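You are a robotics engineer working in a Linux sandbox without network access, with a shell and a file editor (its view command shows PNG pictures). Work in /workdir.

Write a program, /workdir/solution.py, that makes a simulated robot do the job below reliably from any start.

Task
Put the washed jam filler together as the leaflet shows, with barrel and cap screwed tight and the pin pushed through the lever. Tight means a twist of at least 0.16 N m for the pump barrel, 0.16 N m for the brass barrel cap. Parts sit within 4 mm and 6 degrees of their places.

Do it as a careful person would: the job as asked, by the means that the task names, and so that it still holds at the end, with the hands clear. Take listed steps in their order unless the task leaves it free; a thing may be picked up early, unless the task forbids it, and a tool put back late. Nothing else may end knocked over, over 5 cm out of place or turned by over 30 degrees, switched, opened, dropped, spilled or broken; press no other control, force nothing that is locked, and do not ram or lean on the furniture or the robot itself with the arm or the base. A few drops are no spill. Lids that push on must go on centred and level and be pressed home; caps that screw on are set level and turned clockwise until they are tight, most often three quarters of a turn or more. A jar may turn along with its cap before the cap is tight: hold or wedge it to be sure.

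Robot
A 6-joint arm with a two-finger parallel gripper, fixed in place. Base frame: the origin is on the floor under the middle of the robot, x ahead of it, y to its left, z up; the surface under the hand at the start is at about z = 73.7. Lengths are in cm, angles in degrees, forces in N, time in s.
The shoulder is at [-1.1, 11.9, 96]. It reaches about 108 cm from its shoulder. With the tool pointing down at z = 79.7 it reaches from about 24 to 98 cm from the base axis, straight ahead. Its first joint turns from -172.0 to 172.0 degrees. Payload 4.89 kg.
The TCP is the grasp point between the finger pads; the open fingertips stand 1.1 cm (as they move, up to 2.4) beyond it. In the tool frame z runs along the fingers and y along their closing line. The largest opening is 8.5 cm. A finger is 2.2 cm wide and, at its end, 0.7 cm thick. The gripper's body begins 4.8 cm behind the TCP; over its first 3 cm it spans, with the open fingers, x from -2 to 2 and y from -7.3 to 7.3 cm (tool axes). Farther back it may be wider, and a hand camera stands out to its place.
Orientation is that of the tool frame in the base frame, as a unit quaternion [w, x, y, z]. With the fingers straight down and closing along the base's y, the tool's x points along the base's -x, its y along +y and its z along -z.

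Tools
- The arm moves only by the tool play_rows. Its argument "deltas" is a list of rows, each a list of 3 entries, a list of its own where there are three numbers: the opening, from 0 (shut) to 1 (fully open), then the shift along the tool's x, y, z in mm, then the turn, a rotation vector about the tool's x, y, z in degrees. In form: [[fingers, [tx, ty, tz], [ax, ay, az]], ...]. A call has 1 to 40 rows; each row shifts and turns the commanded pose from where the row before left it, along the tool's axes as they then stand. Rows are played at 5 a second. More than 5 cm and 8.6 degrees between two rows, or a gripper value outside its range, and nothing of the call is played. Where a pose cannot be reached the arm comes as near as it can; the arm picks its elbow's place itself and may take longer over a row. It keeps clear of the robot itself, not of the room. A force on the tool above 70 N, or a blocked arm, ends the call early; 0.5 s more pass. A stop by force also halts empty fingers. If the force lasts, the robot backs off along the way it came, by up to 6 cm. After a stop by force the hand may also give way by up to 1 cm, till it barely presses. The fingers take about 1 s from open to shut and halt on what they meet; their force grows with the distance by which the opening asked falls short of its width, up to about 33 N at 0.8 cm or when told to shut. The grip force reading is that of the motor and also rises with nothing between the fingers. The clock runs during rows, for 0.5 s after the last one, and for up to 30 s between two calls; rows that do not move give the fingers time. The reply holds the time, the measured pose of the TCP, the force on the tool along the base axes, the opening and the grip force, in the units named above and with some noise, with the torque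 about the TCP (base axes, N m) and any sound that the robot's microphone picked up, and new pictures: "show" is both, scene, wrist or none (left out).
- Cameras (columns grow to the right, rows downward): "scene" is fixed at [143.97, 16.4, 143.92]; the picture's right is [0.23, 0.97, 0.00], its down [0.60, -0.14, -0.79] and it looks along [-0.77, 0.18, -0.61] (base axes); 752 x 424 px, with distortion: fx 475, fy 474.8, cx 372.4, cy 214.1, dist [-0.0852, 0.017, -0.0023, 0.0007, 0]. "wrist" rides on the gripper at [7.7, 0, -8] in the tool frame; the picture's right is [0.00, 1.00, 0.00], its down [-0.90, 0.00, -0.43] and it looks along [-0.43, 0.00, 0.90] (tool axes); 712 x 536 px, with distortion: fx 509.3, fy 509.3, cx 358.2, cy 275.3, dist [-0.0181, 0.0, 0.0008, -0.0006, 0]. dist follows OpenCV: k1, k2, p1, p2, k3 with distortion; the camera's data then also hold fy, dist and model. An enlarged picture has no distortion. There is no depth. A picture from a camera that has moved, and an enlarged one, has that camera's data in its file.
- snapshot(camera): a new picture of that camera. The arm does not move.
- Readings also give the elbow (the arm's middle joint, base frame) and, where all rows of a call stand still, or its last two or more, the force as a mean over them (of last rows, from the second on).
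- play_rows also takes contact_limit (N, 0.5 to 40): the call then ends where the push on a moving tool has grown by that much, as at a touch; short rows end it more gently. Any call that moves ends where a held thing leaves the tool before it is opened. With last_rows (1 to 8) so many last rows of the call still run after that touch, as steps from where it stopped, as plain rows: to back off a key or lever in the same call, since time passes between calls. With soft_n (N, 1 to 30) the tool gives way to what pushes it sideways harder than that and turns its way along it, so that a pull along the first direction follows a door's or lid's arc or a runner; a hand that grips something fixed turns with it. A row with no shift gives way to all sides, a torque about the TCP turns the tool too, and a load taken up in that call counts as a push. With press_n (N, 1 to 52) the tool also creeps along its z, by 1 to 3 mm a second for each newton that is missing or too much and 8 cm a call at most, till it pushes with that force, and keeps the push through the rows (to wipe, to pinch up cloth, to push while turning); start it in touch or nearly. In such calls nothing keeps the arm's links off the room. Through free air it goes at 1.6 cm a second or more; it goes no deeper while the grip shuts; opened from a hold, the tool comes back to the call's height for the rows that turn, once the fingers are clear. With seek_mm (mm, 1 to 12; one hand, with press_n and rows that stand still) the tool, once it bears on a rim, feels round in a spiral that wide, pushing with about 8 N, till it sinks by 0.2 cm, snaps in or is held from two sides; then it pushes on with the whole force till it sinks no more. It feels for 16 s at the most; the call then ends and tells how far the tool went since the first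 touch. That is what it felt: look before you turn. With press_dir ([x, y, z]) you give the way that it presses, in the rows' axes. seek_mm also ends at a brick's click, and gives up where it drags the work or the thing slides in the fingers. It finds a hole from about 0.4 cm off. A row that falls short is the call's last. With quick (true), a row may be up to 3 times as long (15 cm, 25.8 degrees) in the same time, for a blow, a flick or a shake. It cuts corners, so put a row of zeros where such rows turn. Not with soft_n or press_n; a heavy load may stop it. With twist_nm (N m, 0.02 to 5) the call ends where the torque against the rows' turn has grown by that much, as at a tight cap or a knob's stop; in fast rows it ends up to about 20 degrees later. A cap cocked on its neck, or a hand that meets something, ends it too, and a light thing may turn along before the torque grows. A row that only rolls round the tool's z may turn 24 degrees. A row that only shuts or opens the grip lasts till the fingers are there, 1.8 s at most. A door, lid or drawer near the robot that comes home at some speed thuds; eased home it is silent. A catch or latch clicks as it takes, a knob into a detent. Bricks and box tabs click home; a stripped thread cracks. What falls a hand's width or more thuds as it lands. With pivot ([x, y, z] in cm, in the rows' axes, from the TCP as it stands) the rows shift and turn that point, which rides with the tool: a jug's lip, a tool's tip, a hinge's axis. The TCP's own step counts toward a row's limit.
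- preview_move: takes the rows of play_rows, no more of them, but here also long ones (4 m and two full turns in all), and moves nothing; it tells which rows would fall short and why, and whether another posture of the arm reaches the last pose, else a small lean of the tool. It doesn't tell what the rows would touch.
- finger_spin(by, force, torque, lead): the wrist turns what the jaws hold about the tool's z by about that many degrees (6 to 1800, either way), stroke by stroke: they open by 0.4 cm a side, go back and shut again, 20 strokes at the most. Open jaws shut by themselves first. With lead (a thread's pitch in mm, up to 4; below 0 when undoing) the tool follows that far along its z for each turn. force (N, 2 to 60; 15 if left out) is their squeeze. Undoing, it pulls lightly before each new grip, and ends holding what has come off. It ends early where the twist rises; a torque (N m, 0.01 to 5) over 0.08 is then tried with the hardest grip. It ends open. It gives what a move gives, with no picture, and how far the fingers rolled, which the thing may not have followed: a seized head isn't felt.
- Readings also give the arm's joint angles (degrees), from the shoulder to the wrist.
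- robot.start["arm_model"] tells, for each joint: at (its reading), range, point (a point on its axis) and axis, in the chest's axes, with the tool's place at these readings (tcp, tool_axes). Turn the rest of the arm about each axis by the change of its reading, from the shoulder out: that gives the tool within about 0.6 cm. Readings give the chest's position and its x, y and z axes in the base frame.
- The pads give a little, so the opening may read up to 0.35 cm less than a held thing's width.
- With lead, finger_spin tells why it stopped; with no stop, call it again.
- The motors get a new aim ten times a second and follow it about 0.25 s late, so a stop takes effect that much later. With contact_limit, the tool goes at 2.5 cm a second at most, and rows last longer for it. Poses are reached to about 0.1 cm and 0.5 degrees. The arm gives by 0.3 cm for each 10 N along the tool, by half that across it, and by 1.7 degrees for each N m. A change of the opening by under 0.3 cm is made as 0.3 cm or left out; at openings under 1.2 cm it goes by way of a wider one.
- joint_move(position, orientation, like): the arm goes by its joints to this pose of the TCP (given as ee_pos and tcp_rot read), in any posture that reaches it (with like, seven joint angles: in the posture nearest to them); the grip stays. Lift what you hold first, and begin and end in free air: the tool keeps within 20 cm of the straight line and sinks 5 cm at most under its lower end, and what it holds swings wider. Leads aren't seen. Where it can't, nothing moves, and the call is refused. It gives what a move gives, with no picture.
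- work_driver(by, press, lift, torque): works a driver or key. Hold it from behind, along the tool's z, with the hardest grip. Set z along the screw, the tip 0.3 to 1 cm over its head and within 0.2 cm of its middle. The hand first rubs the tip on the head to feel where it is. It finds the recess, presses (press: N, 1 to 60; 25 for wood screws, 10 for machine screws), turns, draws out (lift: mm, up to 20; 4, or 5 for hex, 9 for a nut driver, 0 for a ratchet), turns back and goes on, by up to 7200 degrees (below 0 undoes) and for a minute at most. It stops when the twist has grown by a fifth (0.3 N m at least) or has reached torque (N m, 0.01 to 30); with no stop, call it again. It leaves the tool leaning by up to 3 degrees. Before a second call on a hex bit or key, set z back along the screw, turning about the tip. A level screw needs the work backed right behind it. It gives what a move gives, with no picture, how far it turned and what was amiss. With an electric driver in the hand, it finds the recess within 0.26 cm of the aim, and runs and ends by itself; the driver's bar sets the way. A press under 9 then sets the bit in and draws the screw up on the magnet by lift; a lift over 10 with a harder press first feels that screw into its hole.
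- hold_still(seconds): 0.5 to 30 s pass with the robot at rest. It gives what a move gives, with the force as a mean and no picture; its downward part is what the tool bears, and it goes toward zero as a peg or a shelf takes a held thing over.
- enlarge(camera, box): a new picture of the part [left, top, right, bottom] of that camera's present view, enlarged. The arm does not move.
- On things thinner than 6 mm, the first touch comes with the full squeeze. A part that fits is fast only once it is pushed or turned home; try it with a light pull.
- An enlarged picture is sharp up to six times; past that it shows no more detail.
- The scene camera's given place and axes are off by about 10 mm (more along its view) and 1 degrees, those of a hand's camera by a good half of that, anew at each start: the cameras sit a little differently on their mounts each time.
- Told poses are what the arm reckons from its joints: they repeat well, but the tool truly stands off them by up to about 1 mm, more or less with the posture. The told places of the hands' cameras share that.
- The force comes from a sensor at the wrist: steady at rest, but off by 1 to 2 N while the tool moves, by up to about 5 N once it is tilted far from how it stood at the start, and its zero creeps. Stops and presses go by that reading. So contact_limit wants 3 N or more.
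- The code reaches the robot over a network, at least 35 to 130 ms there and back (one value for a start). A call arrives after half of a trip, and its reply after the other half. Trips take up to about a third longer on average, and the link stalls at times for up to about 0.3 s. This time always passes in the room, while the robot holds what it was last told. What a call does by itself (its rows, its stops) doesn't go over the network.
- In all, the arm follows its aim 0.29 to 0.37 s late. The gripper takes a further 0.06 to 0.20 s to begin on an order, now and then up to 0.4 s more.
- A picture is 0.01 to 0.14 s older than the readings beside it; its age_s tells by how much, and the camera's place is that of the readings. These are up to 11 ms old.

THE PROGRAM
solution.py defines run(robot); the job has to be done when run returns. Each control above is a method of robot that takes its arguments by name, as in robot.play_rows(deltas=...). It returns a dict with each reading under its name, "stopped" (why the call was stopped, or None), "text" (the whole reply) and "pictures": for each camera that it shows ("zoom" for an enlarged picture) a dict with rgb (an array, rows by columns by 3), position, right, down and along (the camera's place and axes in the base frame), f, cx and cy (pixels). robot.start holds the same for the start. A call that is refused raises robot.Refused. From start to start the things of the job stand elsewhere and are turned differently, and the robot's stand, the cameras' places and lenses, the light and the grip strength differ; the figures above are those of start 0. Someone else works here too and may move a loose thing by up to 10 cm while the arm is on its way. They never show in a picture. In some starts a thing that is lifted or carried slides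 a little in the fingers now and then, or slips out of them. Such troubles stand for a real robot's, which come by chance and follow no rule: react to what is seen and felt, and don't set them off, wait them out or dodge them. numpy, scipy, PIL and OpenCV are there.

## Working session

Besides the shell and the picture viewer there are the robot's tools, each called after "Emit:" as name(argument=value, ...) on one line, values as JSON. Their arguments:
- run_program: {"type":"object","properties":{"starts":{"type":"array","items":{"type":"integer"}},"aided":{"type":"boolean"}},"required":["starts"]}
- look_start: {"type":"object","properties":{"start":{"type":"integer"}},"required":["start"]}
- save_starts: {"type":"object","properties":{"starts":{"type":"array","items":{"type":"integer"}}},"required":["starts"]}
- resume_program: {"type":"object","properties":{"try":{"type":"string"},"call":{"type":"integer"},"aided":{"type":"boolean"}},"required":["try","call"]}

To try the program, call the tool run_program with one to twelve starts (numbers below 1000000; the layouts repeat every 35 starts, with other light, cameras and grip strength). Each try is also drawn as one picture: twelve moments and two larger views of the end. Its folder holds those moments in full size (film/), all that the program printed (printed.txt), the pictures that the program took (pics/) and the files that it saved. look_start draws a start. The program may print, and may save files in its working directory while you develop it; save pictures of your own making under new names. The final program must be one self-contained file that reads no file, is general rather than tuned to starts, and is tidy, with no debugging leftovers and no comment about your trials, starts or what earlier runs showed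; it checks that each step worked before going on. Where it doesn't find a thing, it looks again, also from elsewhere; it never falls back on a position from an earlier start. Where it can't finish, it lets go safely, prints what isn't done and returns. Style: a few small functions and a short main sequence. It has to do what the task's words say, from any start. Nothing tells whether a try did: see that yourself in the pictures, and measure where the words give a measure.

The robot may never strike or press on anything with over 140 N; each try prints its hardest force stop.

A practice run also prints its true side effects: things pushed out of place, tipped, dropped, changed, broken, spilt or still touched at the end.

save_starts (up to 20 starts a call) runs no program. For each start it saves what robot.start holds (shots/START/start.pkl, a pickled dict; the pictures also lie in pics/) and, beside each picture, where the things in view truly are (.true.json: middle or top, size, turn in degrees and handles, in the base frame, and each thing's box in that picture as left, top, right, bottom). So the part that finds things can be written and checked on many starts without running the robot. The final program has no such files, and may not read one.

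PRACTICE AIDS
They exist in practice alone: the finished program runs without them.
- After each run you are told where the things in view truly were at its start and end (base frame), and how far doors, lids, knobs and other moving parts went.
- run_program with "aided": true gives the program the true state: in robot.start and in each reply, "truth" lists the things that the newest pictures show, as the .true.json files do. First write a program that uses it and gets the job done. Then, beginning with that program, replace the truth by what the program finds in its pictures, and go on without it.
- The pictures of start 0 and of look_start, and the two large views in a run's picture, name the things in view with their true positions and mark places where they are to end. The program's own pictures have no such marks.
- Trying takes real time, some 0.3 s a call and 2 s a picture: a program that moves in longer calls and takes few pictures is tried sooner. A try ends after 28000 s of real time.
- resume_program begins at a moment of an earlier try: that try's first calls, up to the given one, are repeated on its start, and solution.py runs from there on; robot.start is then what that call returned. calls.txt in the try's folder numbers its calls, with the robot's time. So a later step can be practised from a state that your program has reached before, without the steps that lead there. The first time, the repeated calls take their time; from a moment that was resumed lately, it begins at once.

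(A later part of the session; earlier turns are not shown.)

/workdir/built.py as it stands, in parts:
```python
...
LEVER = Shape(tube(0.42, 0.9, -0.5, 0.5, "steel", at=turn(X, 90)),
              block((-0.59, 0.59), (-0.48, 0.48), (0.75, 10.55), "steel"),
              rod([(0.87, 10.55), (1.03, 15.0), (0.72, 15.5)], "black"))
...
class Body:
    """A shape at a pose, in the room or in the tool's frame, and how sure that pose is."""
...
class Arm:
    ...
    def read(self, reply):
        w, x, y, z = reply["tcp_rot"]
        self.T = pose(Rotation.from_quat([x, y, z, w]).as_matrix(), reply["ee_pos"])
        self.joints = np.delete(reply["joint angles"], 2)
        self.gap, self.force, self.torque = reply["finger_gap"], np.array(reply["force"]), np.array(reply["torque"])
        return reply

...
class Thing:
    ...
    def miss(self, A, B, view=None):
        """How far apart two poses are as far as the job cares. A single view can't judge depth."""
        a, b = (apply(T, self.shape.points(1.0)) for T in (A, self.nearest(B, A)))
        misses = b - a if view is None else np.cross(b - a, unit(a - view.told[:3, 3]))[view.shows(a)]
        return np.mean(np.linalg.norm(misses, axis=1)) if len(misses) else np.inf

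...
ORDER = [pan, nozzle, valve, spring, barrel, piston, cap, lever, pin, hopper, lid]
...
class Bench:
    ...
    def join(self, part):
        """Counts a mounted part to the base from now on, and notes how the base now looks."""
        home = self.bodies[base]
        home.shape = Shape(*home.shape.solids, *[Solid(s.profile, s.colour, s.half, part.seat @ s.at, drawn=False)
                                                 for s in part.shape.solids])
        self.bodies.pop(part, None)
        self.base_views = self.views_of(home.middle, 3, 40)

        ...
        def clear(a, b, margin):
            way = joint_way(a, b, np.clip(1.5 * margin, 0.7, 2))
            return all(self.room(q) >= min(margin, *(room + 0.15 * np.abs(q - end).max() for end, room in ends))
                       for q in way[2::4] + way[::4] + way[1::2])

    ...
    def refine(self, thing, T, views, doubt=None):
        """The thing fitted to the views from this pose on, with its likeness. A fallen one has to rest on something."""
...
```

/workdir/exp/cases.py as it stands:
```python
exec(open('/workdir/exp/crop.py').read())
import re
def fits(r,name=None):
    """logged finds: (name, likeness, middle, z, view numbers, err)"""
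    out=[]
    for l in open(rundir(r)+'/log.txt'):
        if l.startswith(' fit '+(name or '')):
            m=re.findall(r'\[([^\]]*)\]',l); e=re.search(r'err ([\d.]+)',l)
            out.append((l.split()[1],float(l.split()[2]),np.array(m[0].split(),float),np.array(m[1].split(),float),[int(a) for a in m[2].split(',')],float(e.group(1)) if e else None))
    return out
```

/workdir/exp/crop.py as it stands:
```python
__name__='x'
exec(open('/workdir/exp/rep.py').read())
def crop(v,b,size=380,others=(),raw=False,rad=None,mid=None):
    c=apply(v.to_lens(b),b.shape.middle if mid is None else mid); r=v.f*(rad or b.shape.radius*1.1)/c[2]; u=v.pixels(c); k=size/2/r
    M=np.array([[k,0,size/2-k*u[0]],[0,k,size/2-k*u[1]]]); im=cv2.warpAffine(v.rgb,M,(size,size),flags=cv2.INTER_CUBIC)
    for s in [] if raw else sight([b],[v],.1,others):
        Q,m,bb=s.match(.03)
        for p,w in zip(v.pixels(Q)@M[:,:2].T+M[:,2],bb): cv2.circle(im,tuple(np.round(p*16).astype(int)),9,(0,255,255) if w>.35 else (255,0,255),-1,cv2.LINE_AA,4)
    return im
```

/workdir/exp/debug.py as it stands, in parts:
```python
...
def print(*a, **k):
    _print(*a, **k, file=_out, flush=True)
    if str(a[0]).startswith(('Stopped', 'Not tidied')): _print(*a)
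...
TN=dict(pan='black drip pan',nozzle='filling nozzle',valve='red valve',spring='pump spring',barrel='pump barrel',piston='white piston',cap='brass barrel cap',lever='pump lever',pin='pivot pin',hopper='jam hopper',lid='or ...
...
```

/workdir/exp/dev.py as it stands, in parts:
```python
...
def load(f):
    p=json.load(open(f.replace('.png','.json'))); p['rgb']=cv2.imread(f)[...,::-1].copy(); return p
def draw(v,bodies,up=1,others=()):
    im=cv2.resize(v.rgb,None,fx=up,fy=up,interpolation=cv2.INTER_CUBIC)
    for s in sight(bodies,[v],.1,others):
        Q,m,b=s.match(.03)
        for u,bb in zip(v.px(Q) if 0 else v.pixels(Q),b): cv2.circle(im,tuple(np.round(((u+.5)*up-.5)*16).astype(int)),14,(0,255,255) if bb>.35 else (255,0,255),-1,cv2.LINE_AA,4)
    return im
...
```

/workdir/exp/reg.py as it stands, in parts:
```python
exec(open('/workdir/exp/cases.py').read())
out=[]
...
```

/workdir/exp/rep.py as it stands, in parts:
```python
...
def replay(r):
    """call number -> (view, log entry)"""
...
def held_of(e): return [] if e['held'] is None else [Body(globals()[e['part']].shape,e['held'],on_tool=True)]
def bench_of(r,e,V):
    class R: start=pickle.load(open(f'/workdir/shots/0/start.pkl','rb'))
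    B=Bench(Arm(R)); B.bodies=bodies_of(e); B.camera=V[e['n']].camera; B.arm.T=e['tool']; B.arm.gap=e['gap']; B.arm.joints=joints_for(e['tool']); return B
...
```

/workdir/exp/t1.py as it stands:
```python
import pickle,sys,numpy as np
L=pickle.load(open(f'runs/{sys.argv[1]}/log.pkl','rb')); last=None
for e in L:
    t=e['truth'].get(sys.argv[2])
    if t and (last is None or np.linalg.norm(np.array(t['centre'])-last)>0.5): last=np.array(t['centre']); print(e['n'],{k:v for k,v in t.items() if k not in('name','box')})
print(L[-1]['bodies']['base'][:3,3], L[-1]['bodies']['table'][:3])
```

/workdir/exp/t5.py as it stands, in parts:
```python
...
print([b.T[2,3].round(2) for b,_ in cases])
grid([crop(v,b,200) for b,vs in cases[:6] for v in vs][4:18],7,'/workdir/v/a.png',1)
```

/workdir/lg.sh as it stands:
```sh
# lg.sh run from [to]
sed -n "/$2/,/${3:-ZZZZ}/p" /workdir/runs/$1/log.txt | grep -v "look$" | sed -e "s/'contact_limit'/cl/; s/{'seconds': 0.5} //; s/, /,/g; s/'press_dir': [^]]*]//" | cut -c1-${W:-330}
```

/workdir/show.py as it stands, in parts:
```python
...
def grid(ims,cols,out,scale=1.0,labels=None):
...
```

```bash
cd /workdir && W=175 ./lg.sh 020_start47 "== lever" "== hopper" | grep -v "g8.5[0-9]/0" | sed -e 's/stopped in row.*/STOP/' | sed -n '20,200p' | awk 'NR<26 || NR>47'; python3 exp/t1.py 020_start47 "pump lever" | cut -c1-100
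```

```text
  #385 t1030 play12  p[66.54,75.32,82.09] F[-1.0,-0.1,-0.8] M[0.05,-0.15,-0.07] g3.2/0.2 
 fit lever 0.85 [69.74 78.18 74.97] z[-0.91 -0.41  0.05] [386] True err 0.1
  #387 t1034 play12 {cl: 5} p[68.02,76.98,77.5] F[-1.2,-0.3,-0.4] M[0.04,-0.17,-0.06] g3.2/0.1 
 fit lever 0.82 [69.66 78.1  75.11] z[-0.91 -0.41  0.06] [388] True err 0.1
  #389 t1037 play3  p[68.02,76.97,77.53] F[-1.02,-0.38,0.21] M[0.02,-0.15,-0.1] g1.2/36.0 
  #390 t1039 play8 {cl: 15} p[67.97,76.97,80.47] F[-0.9,-0.5,-2.1] M[0.1,-0.12,-0.05] g1.2/35.7 
   held 0.79 [-0.03 -0.02 -0.15] [ 0.3 -0.2  0.6] loose 0.73 [-0.06 -0.01 -0.23] [ 0.3 -0.8  0.6] 0.5s
  #392 t1048 play30  p[14.4,73.37,80.31] F[-2.0,0.9,-0.8] M[-0.18,-0.25,-0.11] g1.2/35.9 
   held 0.88 [ 0.01 -0.    0.04] [-0.  -0.9  0. ] loose 0.76 [ 0.   -0.    0.03] [-0. -1.  0.] 0.5s
  #394 t1052 play7 {cl: 4} p[14.4,73.39,77.67] F[-1.2,1.2,0.3] M[-0.3,-0.14,-0.05] g1.2/35.4 
  #395 t1054 play5 {cl: 4} p[14.52,73.38,77.11] F[-1.2,0.9,0.6] M[-0.28,-0.21,-0.05] g1.2/35.8 
  #396 t1055 play3  p[14.52,73.38,77.11] F[-1.36,0.79,0.72] M[-0.2,-0.19,-0.04] g3.2/0.0 
  #397 t1058 play8  p[14.41,71.17,81.52] F[-1.3,1.4,0.2] M[-0.22,-0.17,-0.07] g3.2/0.1 
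  #398 t1060 play5  p[13.56,69.48,90.78] F[-0.8,0.4,-0.4] M[-0.05,-0.12,-0.02] g3.2/0.0 
 fit lever 0.80 [14.61 75.32 74.55] z[-0.01 -1.    0.03] [400,402]  err 0.1 [] 2s
  #403 t1073 play3  p[9.19,77.41,90.83] F[-0.45,-0.77,0.12] M[0.09,-0.06,0.0] g0.0/26.0 
  #404 t1080 play28  p[13.94,69.56,81.02] F[-1.3,0.0,-0.5] M[0.01,-0.18,-0.01] g0.0/25.3 
 fit lever 0.88 [14.41 75.33 74.45] z[ 0.   -1.    0.05] [405] True err 0.1
  #406 t1083 play12 {cl: 4} p[13.83,69.58,78.16] F[-0.8,-0.2,0.0] M[0.02,-0.13,0.01] g0.0/25.7 STOP
  #407 t1086 play8 {'press_n': 6,} p[13.88,69.58,78.15] F[-1.05,-1.67,5.81] M[-0.05,-0.17,0.01] g0.0/26.1 
  #408 t1090 play15  p[16.81,69.62,78.19] F[-0.9,-1.9,6.4] M[0.0,0.02,0.02] g0.0/26.0 
  #409 t1092 play8  p[16.85,69.51,80.98] F[-0.9,-0.1,-0.1] M[0.03,-0.15,-0.01] g0.0/25.6 
  #410 t1095 play5  p[21.58,73.33,90.45] F[-1.4,-0.3,0.3] M[0.03,-0.21,-0.01] g0.0/25.9 
  #411 t1097 play3  p[21.56,73.33,90.46] F[-1.23,-0.24,0.14] M[0.05,-0.19,-0.01] g8.48/0.1 
  #413 t1102 play15  p[13.14,70.34,90.64] F[-1.1,0.2,-0.4] M[-0.01,-0.16,-0.03] g8.48/0.0 
 plan 2.2s NONE
 SHOVE [-1.  0.  0.]
  #441 t1167 play3  p[49.64,83.24,84.97] F[-0.29,-0.81,-0.52] M[0.15,-0.04,-0.01] g0.0/25.9 
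  #442 t1171 play15  p[60.51,83.86,79.86] F[-1.3,1.9,0.3] M[-0.27,-0.16,0.01] g0.0/26.5 
 fit pin 0.76 [55.35 85.25 74.69] z[ 0.94 -0.33  0.01] [443] True err 0.2
  #444 t1174 play7 {cl: 5} p[60.43,83.97,76.94] F[-1.5,1.7,1.9] M[-0.38,-0.23,0.01] g0.0/25.7 
  #445 t1177 play10 {cl: 5} p[55.99,84.05,76.9] F[-0.8,2.0,0.8] M[-0.34,-0.12,0.04] g0.0/26.8 
  #446 t1179 play8  p[55.99,84.02,79.86] F[-1.7,1.8,-0.1] M[-0.24,-0.19,-0.05] g0.0/25.3 
  #447 t1182 play5  p[51.04,80.74,85.66] F[-0.9,0.5,-0.4] M[-0.06,-0.11,-0.03] g0.0/26.3 
 fit pin 0.73 [52.49 85.99 74.67] z[ 0.91 -0.4   0.05] [449,451]  err 0.2 [] 1s
 plan 15.3s cost 5.1 open 2.3 tilt 23 q[ 49.  75.  29. 120.  73.  72.] cost 1.3 open 3.6 tilt 14 q[ 75.  59.  54.  99.  94. -15.] [-2.38  0.    4.23] stopover
  #452 t1209 play3  p[47.59,83.79,85.57] F[-1.1,-0.99,-0.72] M[0.14,-0.18,-0.02] g2.27/0.1 
  #453 t1212 play9  p[53.72,82.75,81.63] F[-1.7,0.9,0.4] M[-0.17,-0.25,-0.05] g2.27/0.1 
 fit pin 0.77 [52.58 85.96 74.55] z[ 0.92 -0.4   0.03] [454] True err 0.2
  #455 t1216 play12 {cl: 5} p[53.48,84.75,76.96] F[-1.0,0.4,-0.2] M[-0.06,-0.15,0.0] g2.27/0.1 
 fit pin 0.81 [52.55 85.88 74.6 ] z[ 0.92 -0.39  0.01] [456] True err 0.2
  #457 t1218 play3  p[53.48,84.74,76.99] F[-0.95,0.42,0.04] M[-0.06,-0.09,0.02] g1.57/35.5 
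  #458 t1221 play8 {cl: 15} p[53.53,84.71,80.0] F[-1.1,1.0,-0.6] M[-0.13,-0.13,-0.03] g1.57/35.3 
   held 0.81 [-0.08 -0.    0.06] [ 0.4  1.  -1.8] loose 0.75 [-0.03  0.   -0.05] [ 0.5  4.5 -2.2] 0.5s
  #460 t1228 play26  p[14.44,76.78,80.08] F[0.2,-1.0,-0.3] M[0.14,0.01,-0.02] g1.57/35.9 
   held 0.82 [-0.   -0.03  0.04] [ 0.2  0.8 -0.6] loose 0.70 [ 0.09 -0.03 -0.12] [ 0.2  4.1 -0.7] 0.4s
  #462 t1232 play6 {cl: 4} p[14.44,76.79,77.7] F[-0.3,-0.8,0.4] M[0.16,-0.05,-0.02] g1.57/35.7 
  #463 t1233 play5 {cl: 4} p[14.44,76.85,77.13] F[-1.1,-0.4,1.9] M[0.11,-0.17,0.02] g1.57/36.3 
  #464 t1235 play3  p[14.43,76.84,77.11] F[-1.04,-0.86,0.16] M[0.13,-0.13,0.01] g3.6/0.1 
  #465 t1238 play8  p[14.46,77.9,81.93] F[-0.8,-1.5,-0.8] M[0.2,-0.11,-0.01] g3.6/0.0 
  #466 t1240 play4  p[13.92,72.42,86.1] F[-0.9,0.3,-0.5] M[-0.03,-0.12,-0.02] g3.6/0.0 
  #467 t1242 play3  p[13.92,72.43,86.08] F[-0.91,0.39,-0.4] M[-0.04,-0.13,-0.02] g8.48/0.0 
  #469 t1246 play15  p[11.66,76.55,86.08] F[-0.6,-0.4,-0.7] M[0.07,-0.12,0.0] g8.48/0.1 
 fit pin 0.70 [14.53 75.29 74.66] z[-0.03  1.    0.04] [468,470]  err 0.2 [] 1s
 plan 0.3s cost 0.9 open 3.6 tilt 2 q[ 74.  51.  73. 127.  89. -18.] cost 0.8 open 3.6 tilt 0 q[ 53.  39.  68. 108.  90. -34.] [-1.79  0.    4.45] 
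  #471 t1250 play3  p[11.66,76.55,86.07] F[-0.67,-0.38,-0.69] M[0.06,-0.12,-0.01] g3.65/0.1 
  #472 t1255 play16  p[14.48,76.79,81.5] F[-1.0,-0.5,0.5] M[0.08,-0.17,0.0] g3.65/0.1 
 fit pin 0.81 [14.45 75.5  74.4 ] z[0.02 1.   0.02] [473] True err 0.2
  #474 t1258 play11 {cl: 5} p[14.49,76.95,76.53] F[-1.0,0.1,0.0] M[-0.02,-0.16,0.0] g3.65/0.1 
 fit pin 0.77 [14.45 75.5  74.49] z[0.01 1.   0.03] [475] True err 0.2
  #476 t1261 play3  p[14.49,76.94,76.53] F[-1.03,0.2,-0.01] M[-0.02,-0.13,0.0] g1.57/35.7 
  #477 t1264 play8 {cl: 15} p[14.5,76.99,79.59] F[-0.7,0.2,-0.5] M[-0.01,-0.1,-0.01] g1.57/35.7 
   held 0.82 [-0.1  -0.07  0.08] [ 0.   1.1 -0.3] loose 0.73 [-0.15 -0.07  0.16] [-0.   1.2 -0.5] 0.4s
  #479 t1268 play15  p[40.49,71.29,92.92] F[-1.4,0.0,-0.4] M[0.01,-0.2,0.0] g1.57/35.2 
   held 0.86 [-0.02  0.03  0.02] [-0.   0.3 -0.4] loose 0.76 [ 0.01  0.04 -0.03] [-0.   1.2 -0.4] 0.5s
   base 0.86 moved [-0.01  0.02  0.02]
  #481 t1272 play3 {cl: 5} p[40.5,70.51,92.95] F[-0.9,0.1,-0.6] M[-0.03,-0.15,-0.01] g1.57/35.6 
  #482 t1274 play20 {cl: 5} p[40.39,69.06,92.87] F[-0.1,-1.6,-2.8] M[0.13,-0.14,0.03] g1.57/35.5 STOP
  #483 t1277 play8 {'press_n': 8,} p[40.31,68.25,92.87] F[0.23,1.39,-3.68] M[0.09,-0.2,0.03] g1.57/35.6 
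  #484 t1279 play9 {cl: 5} p[40.31,68.11,92.85] F[-0.6,-0.6,-0.7] M[0.05,-0.16,0.01] g1.57/35.8 STOP
  #485 t1288 play8 {'press_n': 8,,'seek_mm': 3} p[40.23,67.1,92.81] F[-0.27,5.94,-2.49] M[0.05,-0.05,-0.02] g1.57/35.8 the tool went since the first touch: [-0.03,0.0,-0.07] s
  #486 t1289 play3 {cl: 5} p[40.23,67.21,92.82] F[-1.1,-0.4,-0.7] M[0.07,-0.14,-0.01] g1.57/36.2 
  #487 t1292 play8 {'press_n': 8,} p[40.22,67.11,92.84] F[-0.85,7.35,-1.01] M[0.19,-0.16,0.01] g1.57/35.9 
  #488 t1294 play3  p[40.22,67.11,92.84] F[-1.09,-0.17,-0.15] M[0.04,-0.17,-0.02] g3.65/0.0 
  #489 t1296 play8  p[40.12,67.02,97.7] F[-1.1,0.0,-1.1] M[0.0,-0.17,-0.03] g3.65/0.1 
 fit pin 0.73 [40.19 65.65 90.84] z[ 0.09  0.99 -0.06] [490] True err 0.2
  #491 t1300 play7  p[27.3,54.4,109.97] F[-1.2,0.5,-0.2] M[-0.06,-0.18,-0.04] g3.65/0.0 
== hopper after call 497
3 {'centre': [69.6, 78.1, 75.0], 'size': [16.4, 2.1, 2.1], 'yaw': -156.0, 'tilt': 92, 'foot_top_z': 
391 {'centre': [69.6, 78.1, 78.0], 'size': [16.4, 2.1, 2.1], 'yaw': -157.0, 'tilt': 100, 'foot_top_z
393 {'centre': [14.4, 75.5, 77.9], 'size': [16.4, 2.1, 2.1], 'yaw': -90.0, 'tilt': 89, 'foot_top_z':
400 {'centre': [14.5, 75.4, 74.5], 'size': [16.4, 2.1, 2.1], 'yaw': -90.0, 'tilt': 89, 'foot_top_z':
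412 {'centre': [16.1, 75.5, 74.7], 'size': [16.4, 2.1, 2.1], 'yaw': -89.0, 'tilt': 179, 'foot_top_z'
422 {'centre': [16.1, 75.4, 77.7], 'size': [16.4, 2.1, 2.1], 'yaw': -89.0, 'tilt': 179, 'foot_top_z'
424 {'centre': [32.9, 65.1, 94.0], 'size': [16.4, 2.1, 2.1], 'yaw': 177.0, 'tilt': 179, 'foot_top_z'
429 {'centre': [39.7, 77.0, 75.6], 'size': [16.4, 2.1, 2.1], 'yaw': 95.0, 'tilt': 178, 'foot_top_z':
[32.66513606 65.09838158 73.89142091] [[-0.9945219  -0.10452846  0.         37.7559402 ]
 [ 0.10452846 -0.9945219   0.         57.87044997]
 [ 0.          0.          1.         73.89142091]]
```

```bash
cd /workdir && W=175 ./lg.sh 020_start47 "#420 " "== pin" | sed -e 's/stopped in row.*/STOP/' | head -12; cat > /tmp/t.py <<'E'
exec(open('/workdir/exp/cases.py').read())
V,E=replay('020_start47'); ims=[]
for n in (422,424):
    b=held_of(E[424]); ims.append(draw(V[n],b,1))
b=[Body(LEVER,E[429]['bodies']['lever'])]; ims.append(draw(V[429],b,1))
grid(ims,3,'/workdir/v/a.png',.7)
E
python3 /tmp/t.py
```

```text
  #420 t1115 play3  p[16.1,76.66,76.9] F[-0.78,-0.15,0.36] M[-0.15,-0.11,0.0] g0.99/35.5 
  #421 t1118 play8 {cl: 15} p[16.09,76.63,79.88] F[-0.3,0.1,-1.7] M[0.02,-0.06,-0.01] g0.99/35.6 
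   held 0.93 [-0.    0.01 -0.04] [-0.1  0.2 -0. ] loose 0.86 [0.01 0.02 0.04] [-0.2  1.2 -0. ] 0.5s
  #423 t1124 play20  p[34.04,65.12,96.38] F[-1.2,-0.1,-0.9] M[0.01,-0.21,0.0] g0.99/35.8 
   held 0.86 [-0.01 -0.04  0.03] [ 0.1 -0.4  0.3] SLID 0.88 [ 0.05 -0.03  0.86] [0.1 8.3 0.2] 0.4s
   base 0.79 moved [-0.    0.02  0.03]
  #425 t1126 play3 {cl: 5} p[33.61,65.1,96.75] F[-0.6,-0.7,-2.1] M[0.09,-0.11,-0.02] g0.99/35.5 
  #426 t1130 play16 {cl: 5} p[33.63,65.04,94.2] F[-1.2,-0.9,-0.5] M[0.13,-0.2,0.01] g0.99/35.8 STOP
  #427 t1132 play3  p[33.63,65.05,94.2] F[-0.95,-0.81,-0.3] M[0.14,-0.11,0.03] g2.91/0.1 
  #428 t1134 play8  p[32.86,65.1,99.11] F[-1.1,-1.1,-0.6] M[0.17,-0.16,0.0] g2.91/0.1 
 fit lever 0.34 [32.69 65.12 91.51] z[-1.    0.06  0.04] [429] True err 20.7
  #430 t1137 play6  p[21.8,61.06,110.01] F[-0.8,-0.7,-0.6] M[0.1,-0.13,-0.02] g2.91/0.0 
```

View /workdir/v/a.png

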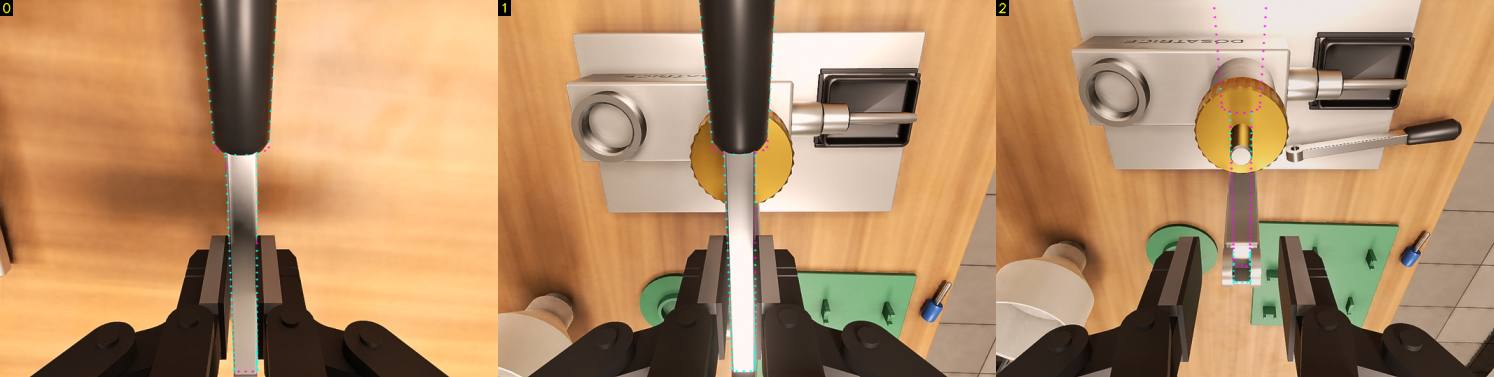

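```bash
cd /workdir && cat > exp/final.py <<'E'
import pickle,sys,glob,numpy as np
W={'black drip pan':(0,-10.11,2.05),'filling nozzle':(0,-8.35,4.4),'red valve':(0,0,7.5),'pump spring':(0,0,8.9),'pump barrel':(0,0,9.5),'white piston':(0,0,13.6),'brass barrel cap':(0,0,12.75),'pump lever':(-.2,0,17.05),'pivot pin':(-7.5,-.82,17.05),'jam hopper':(0,9.51,12.0),'orange hopper lid':(0,9.51,19.0)}
for d in sorted(sum([glob.glob(f'/workdir/runs/{a}_*') for a in sys.argv[1:]],[])):
    try: L=pickle.load(open(d+'/log.pkl','rb'))
    except Exception: continue
    t=L[-1]['truth']; b=t['jam filler base']; a=np.radians(b['yaw']); R=np.array([[np.cos(a),-np.sin(a),0],[np.sin(a),np.cos(a),0],[0,0,1]]); o=np.array(b['centre'])+R@[2,.35,-9.15]; s=d.split('_start')[1]+':'
    for k,w in W.items():
        e=(np.array(t[k]['centre'])-o)@R-w; ti=min(t[k]['tilt'],abs(180-t[k]['tilt'])); y=(t[k]['yaw']-b['yaw']+90)%180-90
        if k in('pivot pin','filling nozzle'): s+=f" {k.split()[-1]} y{y:.0f} h{t[k]['foot_top_z'][1]-t[k]['foot_top_z'][0]:.1f}/t{t[k]['tilt']}"
        elif ti>2: s+=f' {k} TILT{ti}'
        if np.linalg.norm(e)>.25: s+=f' [{k.split()[-1]} {e.round(2)}]'
    l0,l1=L[12]['truth']['jam filler leaflet'],t['jam filler leaflet']; dl=np.linalg.norm(np.subtract(l0['centre'],l1['centre']))
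    print(s,f'leaflet {dl:.1f}' if dl>.3 else '')
E
python3 exp/final.py 020; cat > exp/seatcheck.py <<'E'
exec(open('/workdir/exp/cases.py').read())
G=collections.defaultdict(list)
for r in sys.argv[1:]:
    V,E=replay(r); keys=sorted(E)
    for p in ORDER:
        name=[k for k in TN if globals()[k] is p][0]; ns=[n for n in keys if E[n]['part']==name and name not in E[n]['bodies'] and E[n]['held'] is None][:3]
        if len(ns)<3: continue
        e=E[ns[-1]]; B=bench_of('',e,V); B.views_of=lambda *a: []
        for q in ORDER[:ORDER.index(p)]: B.join(q)
        T=B.bodies[base].T@p.seat; b=B.refine(p,T,[V[n] for n in ns],(.3,.3,.3,2,2,2)); G[name].append(f'{b.likeness*100:.0f}/{p.miss(T,b.T)*100:.0f}'); V.clear()
for k,v in G.items(): print(k,*v)
E
python3 exp/seatcheck.py 020_start{14,37,38,39,40,45,47,49,51,53,54}
```

```text
14: nozzle y0 h2.9/t4 pin y6 h2.3/t69 leaflet 0.7
37: nozzle y-1 h2.9/t4 pin y-1 h2.4/t24 
38: nozzle y-2 h3.5/t23 pin y0 h2.1/t11 
39: nozzle y-56 h2.9/t88 pin y-1 h2.4/t26 
40: nozzle y2 h3.4/t21 pin y-2 h2.5/t43 leaflet 0.5
45: nozzle y0 h2.8/t3 pin y0 h1.9/t175 
47: nozzle y-1 h2.9/t3 [lever [ -6.28 -12.3  -15.2 ]] pin y0 h2.4/t34 leaflet 0.7
49: nozzle y0 h2.9/t4 [lever [-0.08  0.29 -0.  ]] pin y-65 h1.9/t11 [pin [-26.37  -6.72 -15.7 ]] [hopper [-10.45  20.25  -6.05]] [lid [-28.89  19.5  -17.35]] 
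51: nozzle y-2 h3.4/t21 pin y2 h2.5/t43 leaflet 0.5
53: nozzle y-2 h3.4/t17 pin y0 h1.9/t3 
54: nozzle y1 h3.2/t14 pin y2 h2.5/t43 leaflet 0.7
pan 71/10 80/30 78/28 78/30 83/18 80/10 75/33 77/20 76/22 74/19 75/16
nozzle 74/20 78/23 70/26 67/26 66/24 71/19 74/27 79/12 73/20 72/21 72/18
valve 76/8 77/6 77/6 75/4 78/7 78/6 75/5 78/4 79/6 75/4 76/3
spring 73/20 76/10 75/11 73/23 78/17 74/15 71/19 76/18 65/16 77/13 78/17
barrel 75/17 84/16 84/20 84/16 88/21 83/12 85/13 80/12 75/20 86/6 86/7
piston 56/14 62/16 59/15 60/11 65/14 57/10 64/13 60/13 59/12 61/11 60/10
cap 84/8 87/6 85/6 83/10 86/6 85/10 85/5 84/8 88/8 87/10 86/6
lever 79/17 83/12 83/21 63/33 85/22 85/10 21/58 81/31 80/16 83/31 81/13
pin 59/13 68/12 62/11 64/14 62/15 79/13 67/13 71/11 64/11 68/14
hopper 91/10 95/13 94/11 95/7 93/11 90/11 95/13 89/14 96/7 92/9
lid 94/15 94/6 95/10 94/6 93/12 96/15 96/9 91/18 93/8 94/12
```

```bash
cd /workdir && ls && wc -l src/*.py && cat src/a_geometry.py src/b_models.py
```

```text
__pycache__
build.sh
built.py
d1.sh
exp
lg.sh
mont.py
p1.sh
pics
runs
shots
show.py
sm.sh
solution.py
src
start0
sub.py
tab.py
v
  256 src/a_geometry.py
   94 src/b_models.py
  355 src/c_vision.py
  137 src/d_arm.py
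  149 src/e_parts.py
  301 src/f_bench.py
  179 src/g_plan.py
  294 src/h_task.py
 1765 total
"""Puts the jam filler together. Lengths are in cm, angles in degrees, forces in N.

Every part has a small solid model. The models are fitted to the edges in the cameras' pictures to
tell where a part lies or how it sits in the fingers, and they keep the arm's moves clear.
"""
import collections
import copy
import functools
import itertools

import cv2
import numpy as np
from scipy.spatial.transform import Rotation

X, Y, Z = np.eye(3)


class Failed(Exception):
    """A step did not work out."""


class BaseMoved(Failed):
    """The base is not where it was last seen."""


# ---------------------------------------------------------------- poses

def unit(v):
    return np.asarray(v, float) / (np.linalg.norm(v, axis=-1, keepdims=True) + 1e-12)


def pose(rotation=np.eye(3), place=(0, 0, 0)):
    T = np.eye(4)
    T[:3, :3], T[:3, 3] = rotation, place
    return T


def shift(*place):
    return pose(place=np.hstack(place))


def turn(axis, degrees, about=(0, 0, 0)):
    R = cv2.Rodrigues(unit(axis) * np.radians(degrees))[0]
    return pose(R, about - R @ about)


def inv(T):
    return pose(T[:3, :3].T, -T[:3, :3].T @ T[:3, 3])


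def apply(T, points):
    return np.asarray(points) @ T[:3, :3].T + T[:3, 3]


def rotvec(T):
    return Rotation.from_matrix(T[:3, :3]).as_rotvec()


def angle(a, b):
    return float(np.degrees(np.arccos(np.clip(unit(a) @ unit(b), -1, 1))))


def apart(A, B):
    """Distance and angle between two poses."""
    cosine = (np.sum(A[:3, :3] * B[:3, :3]) - 1) / 2
    return np.linalg.norm(A[:3, 3] - B[:3, 3]), np.degrees(np.arccos(np.clip(cosine, -1, 1)))


def heading(degrees):
    return np.array([np.cos(np.radians(degrees)), np.sin(np.radians(degrees)), 0])


def frame(place, z, y):
    """The pose with this z axis and a y axis as near to y as can be."""
    x = unit(np.cross(y, z))
    return pose(np.c_[x, np.cross(unit(z), x), unit(z)], place)


def swing(a, b, about=(0, 0, 0)):
    """The least turn that takes direction a to direction b."""
    return turn(np.cross(a, b) + 1e-9 * np.cross(a, [1, 2, 3]), angle(a, b), about)


def upright(T):
    return swing(T[:3, 2], Z, T[:3, 3]) @ T


def between(A, B, step, step_degrees):
    """Poses on the straight way from A (left out) to B."""
    length, degrees = apart(A, B)
    count, axis = int(max(length / step, degrees / step_degrees)) + 1, rotvec(inv(A) @ B)
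    return [shift((B - A)[:3, 3] * k) @ A @ turn(axis, degrees * k) for k in np.arange(1, count + 1) / count]


# ---------------------------------------------------------------- solids

class Solid:
    """A profile of (radius, height) points, anticlockwise, swept round a point or a rectangle."""

    def __init__(self, profile, colour, half=(0, 0), at=np.eye(4), drawn=True):
        self.profile, self.half = np.array(profile, float), np.array(half, float)
        self.colour, self.at, self.back, self.drawn = colour, at, inv(at), drawn
        self.sides = np.roll(self.profile, -1, 0) - self.profile
        self.normals = unit(self.sides[:, ::-1] * [1, -1])
        low, high = self.profile.min(0), self.profile.max(0)
        self.middle = apply(at, [0, 0, (low[1] + high[1]) / 2])
        self.radius = np.hypot(np.linalg.norm(half) + high[0], (high[1] - low[1]) / 2)

    def _field(self):
        """The signed distance to the profile, as a table with its first cell and cell size."""
        cell = max(0.02, np.ptp(self.profile, axis=0).max() / 400)
        low = np.array([0, self.profile[:, 1].min()]) - 0.5
        corners = np.where((self.profile[:, :1] == 0) & [True, False], -1, self.profile)
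        inside = np.zeros(((self.profile.max(0) + 0.5 - low) / cell).astype(int)[::-1], np.uint8)
        cv2.fillPoly(inside, [np.round((corners - low) / cell).astype(np.int32)], 1)
        depth = np.maximum(cv2.distanceTransform(inside, cv2.DIST_L2, 5) - 1, 0)
        return (cv2.distanceTransform(1 - inside, cv2.DIST_L2, 5) - depth) * cell, low, cell

    def distance(self, points):
        table, low, cell = self._field
        p = apply(self.back, points)
        out = np.maximum(np.abs(p[:, :2]) - self.half, 0)
        r, z = (np.hypot(out[:, 0], out[:, 1]) - low[0]) / cell, (p[:, 2] - low[1]) / cell
        i, j = np.minimum(r, table.shape[1] - 1), np.clip(z, 0, table.shape[0] - 1)
        near = table[(j + 0.5).astype(int), (i + 0.5).astype(int)]
        beyond = np.hypot(r - i, z - j) * cell
        return np.where(beyond > 0, np.sqrt(near ** 2 + beyond * (beyond + 1)), near)

    def ring(self, radius, spacing):
        """Points of the swept outline at this radius, and their outward directions."""
        count = max(4, 4 * round(2 * np.pi * radius / spacing / 4))
        a = (np.arange(count) + 0.5) * 2 * np.pi / count
        outward = np.c_[np.cos(a), np.sin(a)]
        feet, outward = [np.sign(outward) * self.half], [outward]
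        for k, sign in itertools.product((0, 1), (-1, 1)):
            count = round(2 * self.half[1 - k] / spacing)
            along = ((np.arange(count) + 0.5) / max(count, 1) * 2 - 1)[:, None] * np.eye(2)[1 - k]
            feet.append((along + sign * np.eye(2)[k]) * self.half)
            outward.append(np.tile(sign * np.eye(2)[k], (count, 1)))
        return np.vstack(feet) + radius * np.vstack(outward), np.vstack(outward)

    @functools.lru_cache(256)
    def skin(self, spacing, start=0.0):
        """Points all over the surface, and their normals."""
        points, normals = [np.zeros((0, 3))], [np.zeros((0, 3))]
        for corner, side, normal in zip(self.profile, self.sides, self.normals):
            count = int(np.ceil(np.linalg.norm(side) / spacing - start))
            for r, z in corner + np.outer((np.arange(count) + start) / max(count, 1), side):
                if r > 0:
                    xy, out = self.ring(r, spacing)
                    points.append(np.c_[xy, np.full(len(xy), z)])
                    normals.append(np.c_[out * normal[0], np.full(len(xy), normal[1])])
            if (corner[0] == 0) != (corner[0] + side[0] == 0):
                x, y = np.meshgrid(*[np.linspace(-h, h, int(2 * h / spacing) + 3)[1:-1] for h in self.half])
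                points.append(np.c_[x.ravel(), y.ravel(), np.full(x.size, corner[1])])
                normals.append(np.tile([0, 0, normal[1]], (x.size, 1)))
        return apply(self.at, np.vstack(points)), np.vstack(normals) @ self.at[:3, :3].T

    @functools.lru_cache(256)
    def _rims(self, spacing):
        """Per point of the profile's swept corners: place, tangent, both normals, sharpness."""
        rows = []
        for (r, z), after, before in zip(self.profile, self.normals, np.roll(self.normals, 1, 0)):
            if r > 0:
                xy, out = self.ring(r, spacing if self.half.any() else min(spacing, r * 0.6))
                one = np.ones(len(xy))
                row = np.c_[xy, z * one, -out[:, 1], out[:, 0], 0 * one, out * before[0], before[1] * one,
                            out * after[0], after[1] * one, (before @ after < 0.8) * one]
                rows.append(row[4:] if self.half.any() and r < spacing else row)
        return np.split(np.vstack(rows), [3, 6, 9, 12], axis=1)

    def edges(self, eye, spacing):
        """Points and tangents of the creases and outlines that face the eye."""
        eye = apply(self.back, eye)
        p, tangent, before, after, sharp = self._rims(spacing)
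        one, other = np.sum((eye - p) * before, 1) > 0, np.sum((eye - p) * after, 1) > 0
        keep = (one != other) | (one & (sharp[:, 0] > 0))
        points, tangents = [p[keep]], [tangent[keep]]
        feet = {(a * self.half[0], b * self.half[1]) for a in (-1, 1) for b in (-1, 1)}
        for corner, side, normal in zip(self.profile, self.sides, self.normals):
            count = round(np.hypot(*side) / spacing)
            if count == 0 or abs(normal[0]) < 0.1 or corner[0] == 0:
                continue
            r, z = (corner + np.outer((np.arange(count) + 0.5) / count, side)).T
            for foot, sign in itertools.product(feet, (-1, 1)):
                ex, ey = eye[:2] - foot
                cosine = (corner @ normal - eye[2] * normal[1]) / (normal[0] * np.hypot(ex, ey) + 1e-9)
                if abs(cosine) < 1:
                    a = np.arctan2(ey, ex) + sign * np.arccos(cosine)
                    out = np.array([np.cos(a), np.sin(a)])
                    if min(out * foot) >= 0:
                        points.append(np.column_stack([foot + r[:, None] * out, z]))
                        tangents.append(np.tile(unit([*(out * side[0]), side[1]]), (count, 1)))
        return apply(self.at, np.vstack(points)), np.vstack(tangents) @ self.at[:3, :3].T


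def rod(outline, colour, **more):
    """A turned solid without a bore."""
    return Solid([(0, outline[0][1]), *outline, (0, outline[-1][1])], colour, **more)


def tube(inner, outer, low, high, colour, **more):
    return Solid([(inner, low), (outer, low), (outer, high), (inner, high)], colour, **more)


def block(xs, ys, zs, colour, bevel=0.0, at=np.eye(4), drawn=True):
    r, low, high = bevel or 0.03, min(zs), max(zs)
    arc = [(r * np.cos(a), r - r * np.sin(a)) for a in np.radians([90, 60, 30, 0])] if bevel else [(r, 0)]
    return rod([(a, low + b) for a, b in arc] + [(a, high - b) for a, b in arc[::-1]], colour, drawn=drawn,
               half=(np.ptp(xs) / 2 - r, np.ptp(ys) / 2 - r), at=at @ shift(np.mean(xs), np.mean(ys), 0))


class Shape:
    """Solids that are fixed to each other."""

    def __init__(self, *solids):
        self.solids = solids
        points = self.points(1.0)
        self.middle = (points.min(0) + points.max(0)) / 2
        self.radius = np.linalg.norm(points - self.middle, axis=1).max()
        self.spacing = np.clip(round(self.radius / 25, 2), 0.12, 0.4)

    def edge_count(self):
        """How many edge points a free view of it has."""
        return len(self.edges(self.middle + [30, 20, 40], self.spacing)[0])

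    @functools.lru_cache(128)
    def points(self, spacing):
        return np.vstack([solid.skin(spacing)[0] for solid in self.solids])

    def distance(self, points):
        return np.min([solid.distance(points) for solid in self.solids], axis=0)

    def hides(self, points, eye):
        """Which points lie behind this shape as seen from the eye."""
        ray = unit(eye - points)
        nearest = np.sum((self.middle - points) * ray, 1)
        chord = self.radius ** 2 - np.sum((points + ray * nearest[:, None] - self.middle) ** 2, 1)
        half = np.sqrt(np.maximum(chord, 0))
        gone = np.maximum(nearest - half, 0.08)
        end = np.minimum(nearest + half, np.linalg.norm(eye - points, axis=1))
        hidden, live = np.zeros(len(points), bool), np.flatnonzero(gone < end)
        while len(live):
            d = self.distance(points[live] + ray[live] * gone[live, None])
            hidden[live] = d < -0.015
            gone[live] += np.maximum(d, np.clip(gone[live] * 0.3, 0.06, 0.25))
            live = live[~hidden[live] & (gone[live] < end[live])]
        return hidden

    def edges(self, eye, spacing):
        found = [solid.edges(eye, spacing) for solid in self.solids if solid.drawn]
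        points, tangents = (np.vstack(column) for column in zip(*found))
        seen = ~self.hides(points, eye)
        return points[seen], tangents[seen]


# ---------------------------------------------------------------- the things of the job

def wire_ring(radius, height, wire):
    around = np.radians(np.arange(0, 360, 30))
    return Solid(np.c_[radius + wire * np.cos(around), height + wire * np.sin(around)], "steel")


# Places on the base, whose origin is on the table under the barrel's axis.
PORT = shift(0, -5.7, 4.52) @ turn(X, 90)
FORK = shift(-7.5, 0, 17.1) @ turn(X, 90)
SOCKET = shift(0, 9.51, 0)
TRAY = shift(0, -10.11, 1.1)

TABLE_HALF, TABLE_HEIGHT = np.array([60, 31]), 73.7
TABLE = Shape(block((-60, 60), (-31, 31), (-3, 0), "wood"))
BASE = Shape(
    block((-10.02, 5.98), (-14.18, 13.53), (0.1, 1.09), "steel", 0.15),
    block((-2.98, 2.98), (-3.47, 12.49), (1.09, 5.89), "steel", 0.15),
    Solid([(0.85, 5.89), (1.96, 5.89), (1.96, 6.93), (1.8, 7.09), (0.95, 7.09), (0.85, 6.99)], "steel"),
    Solid([(1.75, 5.89), (2.4, 5.89), (2.4, 7.34), (1.9, 7.34), (1.75, 7.19)], "steel", at=SOCKET),
    Solid([(0.63, -2.23), (1.26, -2.23), (1.26, 0), (0.78, 0), (0.63, -0.15)], "steel", at=PORT),
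    tube(0.04, 0.37, 0, 0.32, "black", half=(2.9, 3.7), at=TRAY),
    block((-8.69, -6.31), (-1.14, 1.14), (1.09, 16.15), "steel", 0.15),
    block((-8.69, -8.45), (-0.55, 0.55), (16.15, 17.39), "steel"),
    tube(0.42, 1.19, 0.55, 1.15, "steel", at=FORK),
    tube(0.42, 1.19, -1.15, -0.55, "steel", at=FORK))
RACK = Shape(
    block((-10, 10), (-8.5, 8.5), (0, 0.5), "green", 0.12),
    *[block((x - a, x + a), (y - b, y + b), (0.5, top), "green") for x, y, a, b, top in [
        (-5.6, 6.0, 0.25, 0.8, 2.5), (2.0, 6.0, 0.25, 0.8, 2.5), (-4.05, -1.35, 0.78, 0.25, 2.7),
        (-4.05, -5.35, 1.3, 0.25, 2.1), (5.55, 1.1, 1.05, 0.25, 2.3), (5.55, -5.95, 0.88, 0.25, 2.6)]])
STAND = Shape(rod([(4.5, 0), (4.5, 0.5), (2.2, 0.5), (2.2, 1.5), (1.83, 1.5), (1.83, 0.5)], "green"))
BOARD = shift(0, -9.65, 0.55) @ turn(X, 60)
LEAFLET = Shape(
    block((-21, 21), (0, 30.1), (-0.4, 0), "white", at=BOARD),
    block((-21, 21), (-9, 9.65), (0, 0.3), "white"),
    block((-14, 14), (1, 18), (0, 4), "white", at=shift(0, 9.65, 0) @ turn(X, 104), drawn=False))

PAN = Shape(rod([(0.21, 0), (0.35, 0.04), (0.45, 0.14), (0.49, 0.28), (0.49, 1.81), (0.29, 1.81), (0.29, 0.2)], "black",
                half=(2.28, 3.08)))
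NOZZLE = Shape(rod([(0.48, 0), (0.59, 0.11), (0.59, 2.2), (1.14, 2.2), (1.14, 4.02), (0.43, 4.25),
                    (0.43, 8.6), (0.26, 9.6)], "steel"))
VALVE = Shape(rod([(0.72, 0), (0.8, 0.08), (0.8, 1.2), (1.21, 1.2), (1.21, 1.5), (1.05, 1.7), (0.6, 1.7),
                   (0.6, 3.1), (0.5, 3.2)], "red"))
SPRING = Shape(wire_ring(1.59, 3.5, 0.11), tube(1.52, 1.66, 0, 3.33, "steel"))
BARREL = Shape(Solid([(2.1, 0), (2.45, 0), (2.45, 5.96), (2.28, 5.96), (2.28, 7), (2.1, 7)], "steel"))
PISTON = Shape(rod([(1.85, 0), (1.95, 0.1), (1.95, 0.68)], "white"), rod([(1.95, 0.68), (1.95, 0.98)], "black"),
               rod([(1.95, 0.98), (1.95, 1.55)], "white"), rod([(0.6, 1.55), (0.6, 5.6), (0.5, 5.7)], "steel"))
CAP = Shape(Solid([(2.35, 0), (2.78, 0), (2.78, 1.6), (2.66, 1.71), (0.65, 1.71), (0.65, 1.1), (2.35, 1.1)], "yellow"))
LEVER = Shape(tube(0.42, 0.9, -0.5, 0.5, "steel", at=turn(X, 90)),
              block((-0.59, 0.59), (-0.48, 0.48), (0.75, 10.55), "steel"),
              rod([(0.87, 10.55), (1.03, 15.0), (0.72, 15.5)], "black"))
PIN = Shape(rod([(0.16, 0), (0.28, 0.18), (0.28, 3.02)], "steel"),
            rod([(0.7, 3.02), (0.8, 3.12), (0.8, 5.22), (0.65, 5.38)], "blue"))
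HOPPER = Shape(Solid([(1.3, 0), (1.69, 0), (1.69, 1.36), (2.4, 1.36), (2.4, 3.4), (5.2, 6.8), (5.2, 12), (4.9, 12),
                      (4.9, 6.9), (1.3, 3.4)], "white"))
LID = Shape(rod([(4.8, 0), (4.8, 0.62), (5.4, 0.62), (5.4, 0.93)], "yellow"),
            rod([(1.05, 0.93), (1.05, 3.1), (0.85, 3.3)], "black"))


# The plate that the arm stands on and the mast behind it, in the robot's frame.
PEDESTAL = Shape(block((-12, 17), (-21, 15), (70, 81), "black"), rod([(2.5, 81), (2.5, 170)], "black", at=shift(-6.3, -15.4, 0)))


def blanket(height):
    """The space over the table in which things may stand that have not been seen yet."""
    return Shape(block((-58, 58), (-29, 29), (0, height), "wood"))


def fingertip(gap):
    """How far the fingertips stand beyond the TCP at this opening."""
    return np.sqrt(32.5 - (gap / 2 - 0.55) ** 2) - 3.36


@functools.lru_cache(128)
def fingers(gap):
    y, tip, solids = gap / 2, fingertip(gap), []
    knee, hinge = np.array([0, y + 1.9, tip - 4.5]), np.array([0, 6.1, -6.3 - 0.36 * gap])
    for side in (np.eye(4), turn(Z, 180)):
        solids += [block((-1.1, 1.1), (y, y + 0.73), (tip - 3.7, tip), "black", at=side),
                   block((-0.8, 0.8), (y + 0.7, y + 1.42), (tip - 3.7, tip - 0.55), "black", at=side, drawn=False),
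                   block((-1.95, 1.95), (y + 0.1, y + 1.5), (tip - 5.6, tip - 3.65), "black", at=side, drawn=False),
                   block((-1.4, 1.4), (-0.75, 0.75), (-0.7, np.linalg.norm(hinge - knee) + 0.7), "black",
                         at=side @ frame(knee, hinge - knee, Y), drawn=False)]
    return Shape(*solids)


PALM = Shape(block((-2, 2), (-4.2, 4.2), (-9, -4.8), "black"),
             block((-3, 3), (-3.8, 3.8), (-10, -6.8), "black"),
             rod([(4, -20), (4, -8.5)], "black"),
             block((-5.8, -3), (-1.8, 1.8), (-12, -7.2), "black"),
             block((3, 10.6), (-1.9, 1.9), (-11.8, -7.2), "black"))
```

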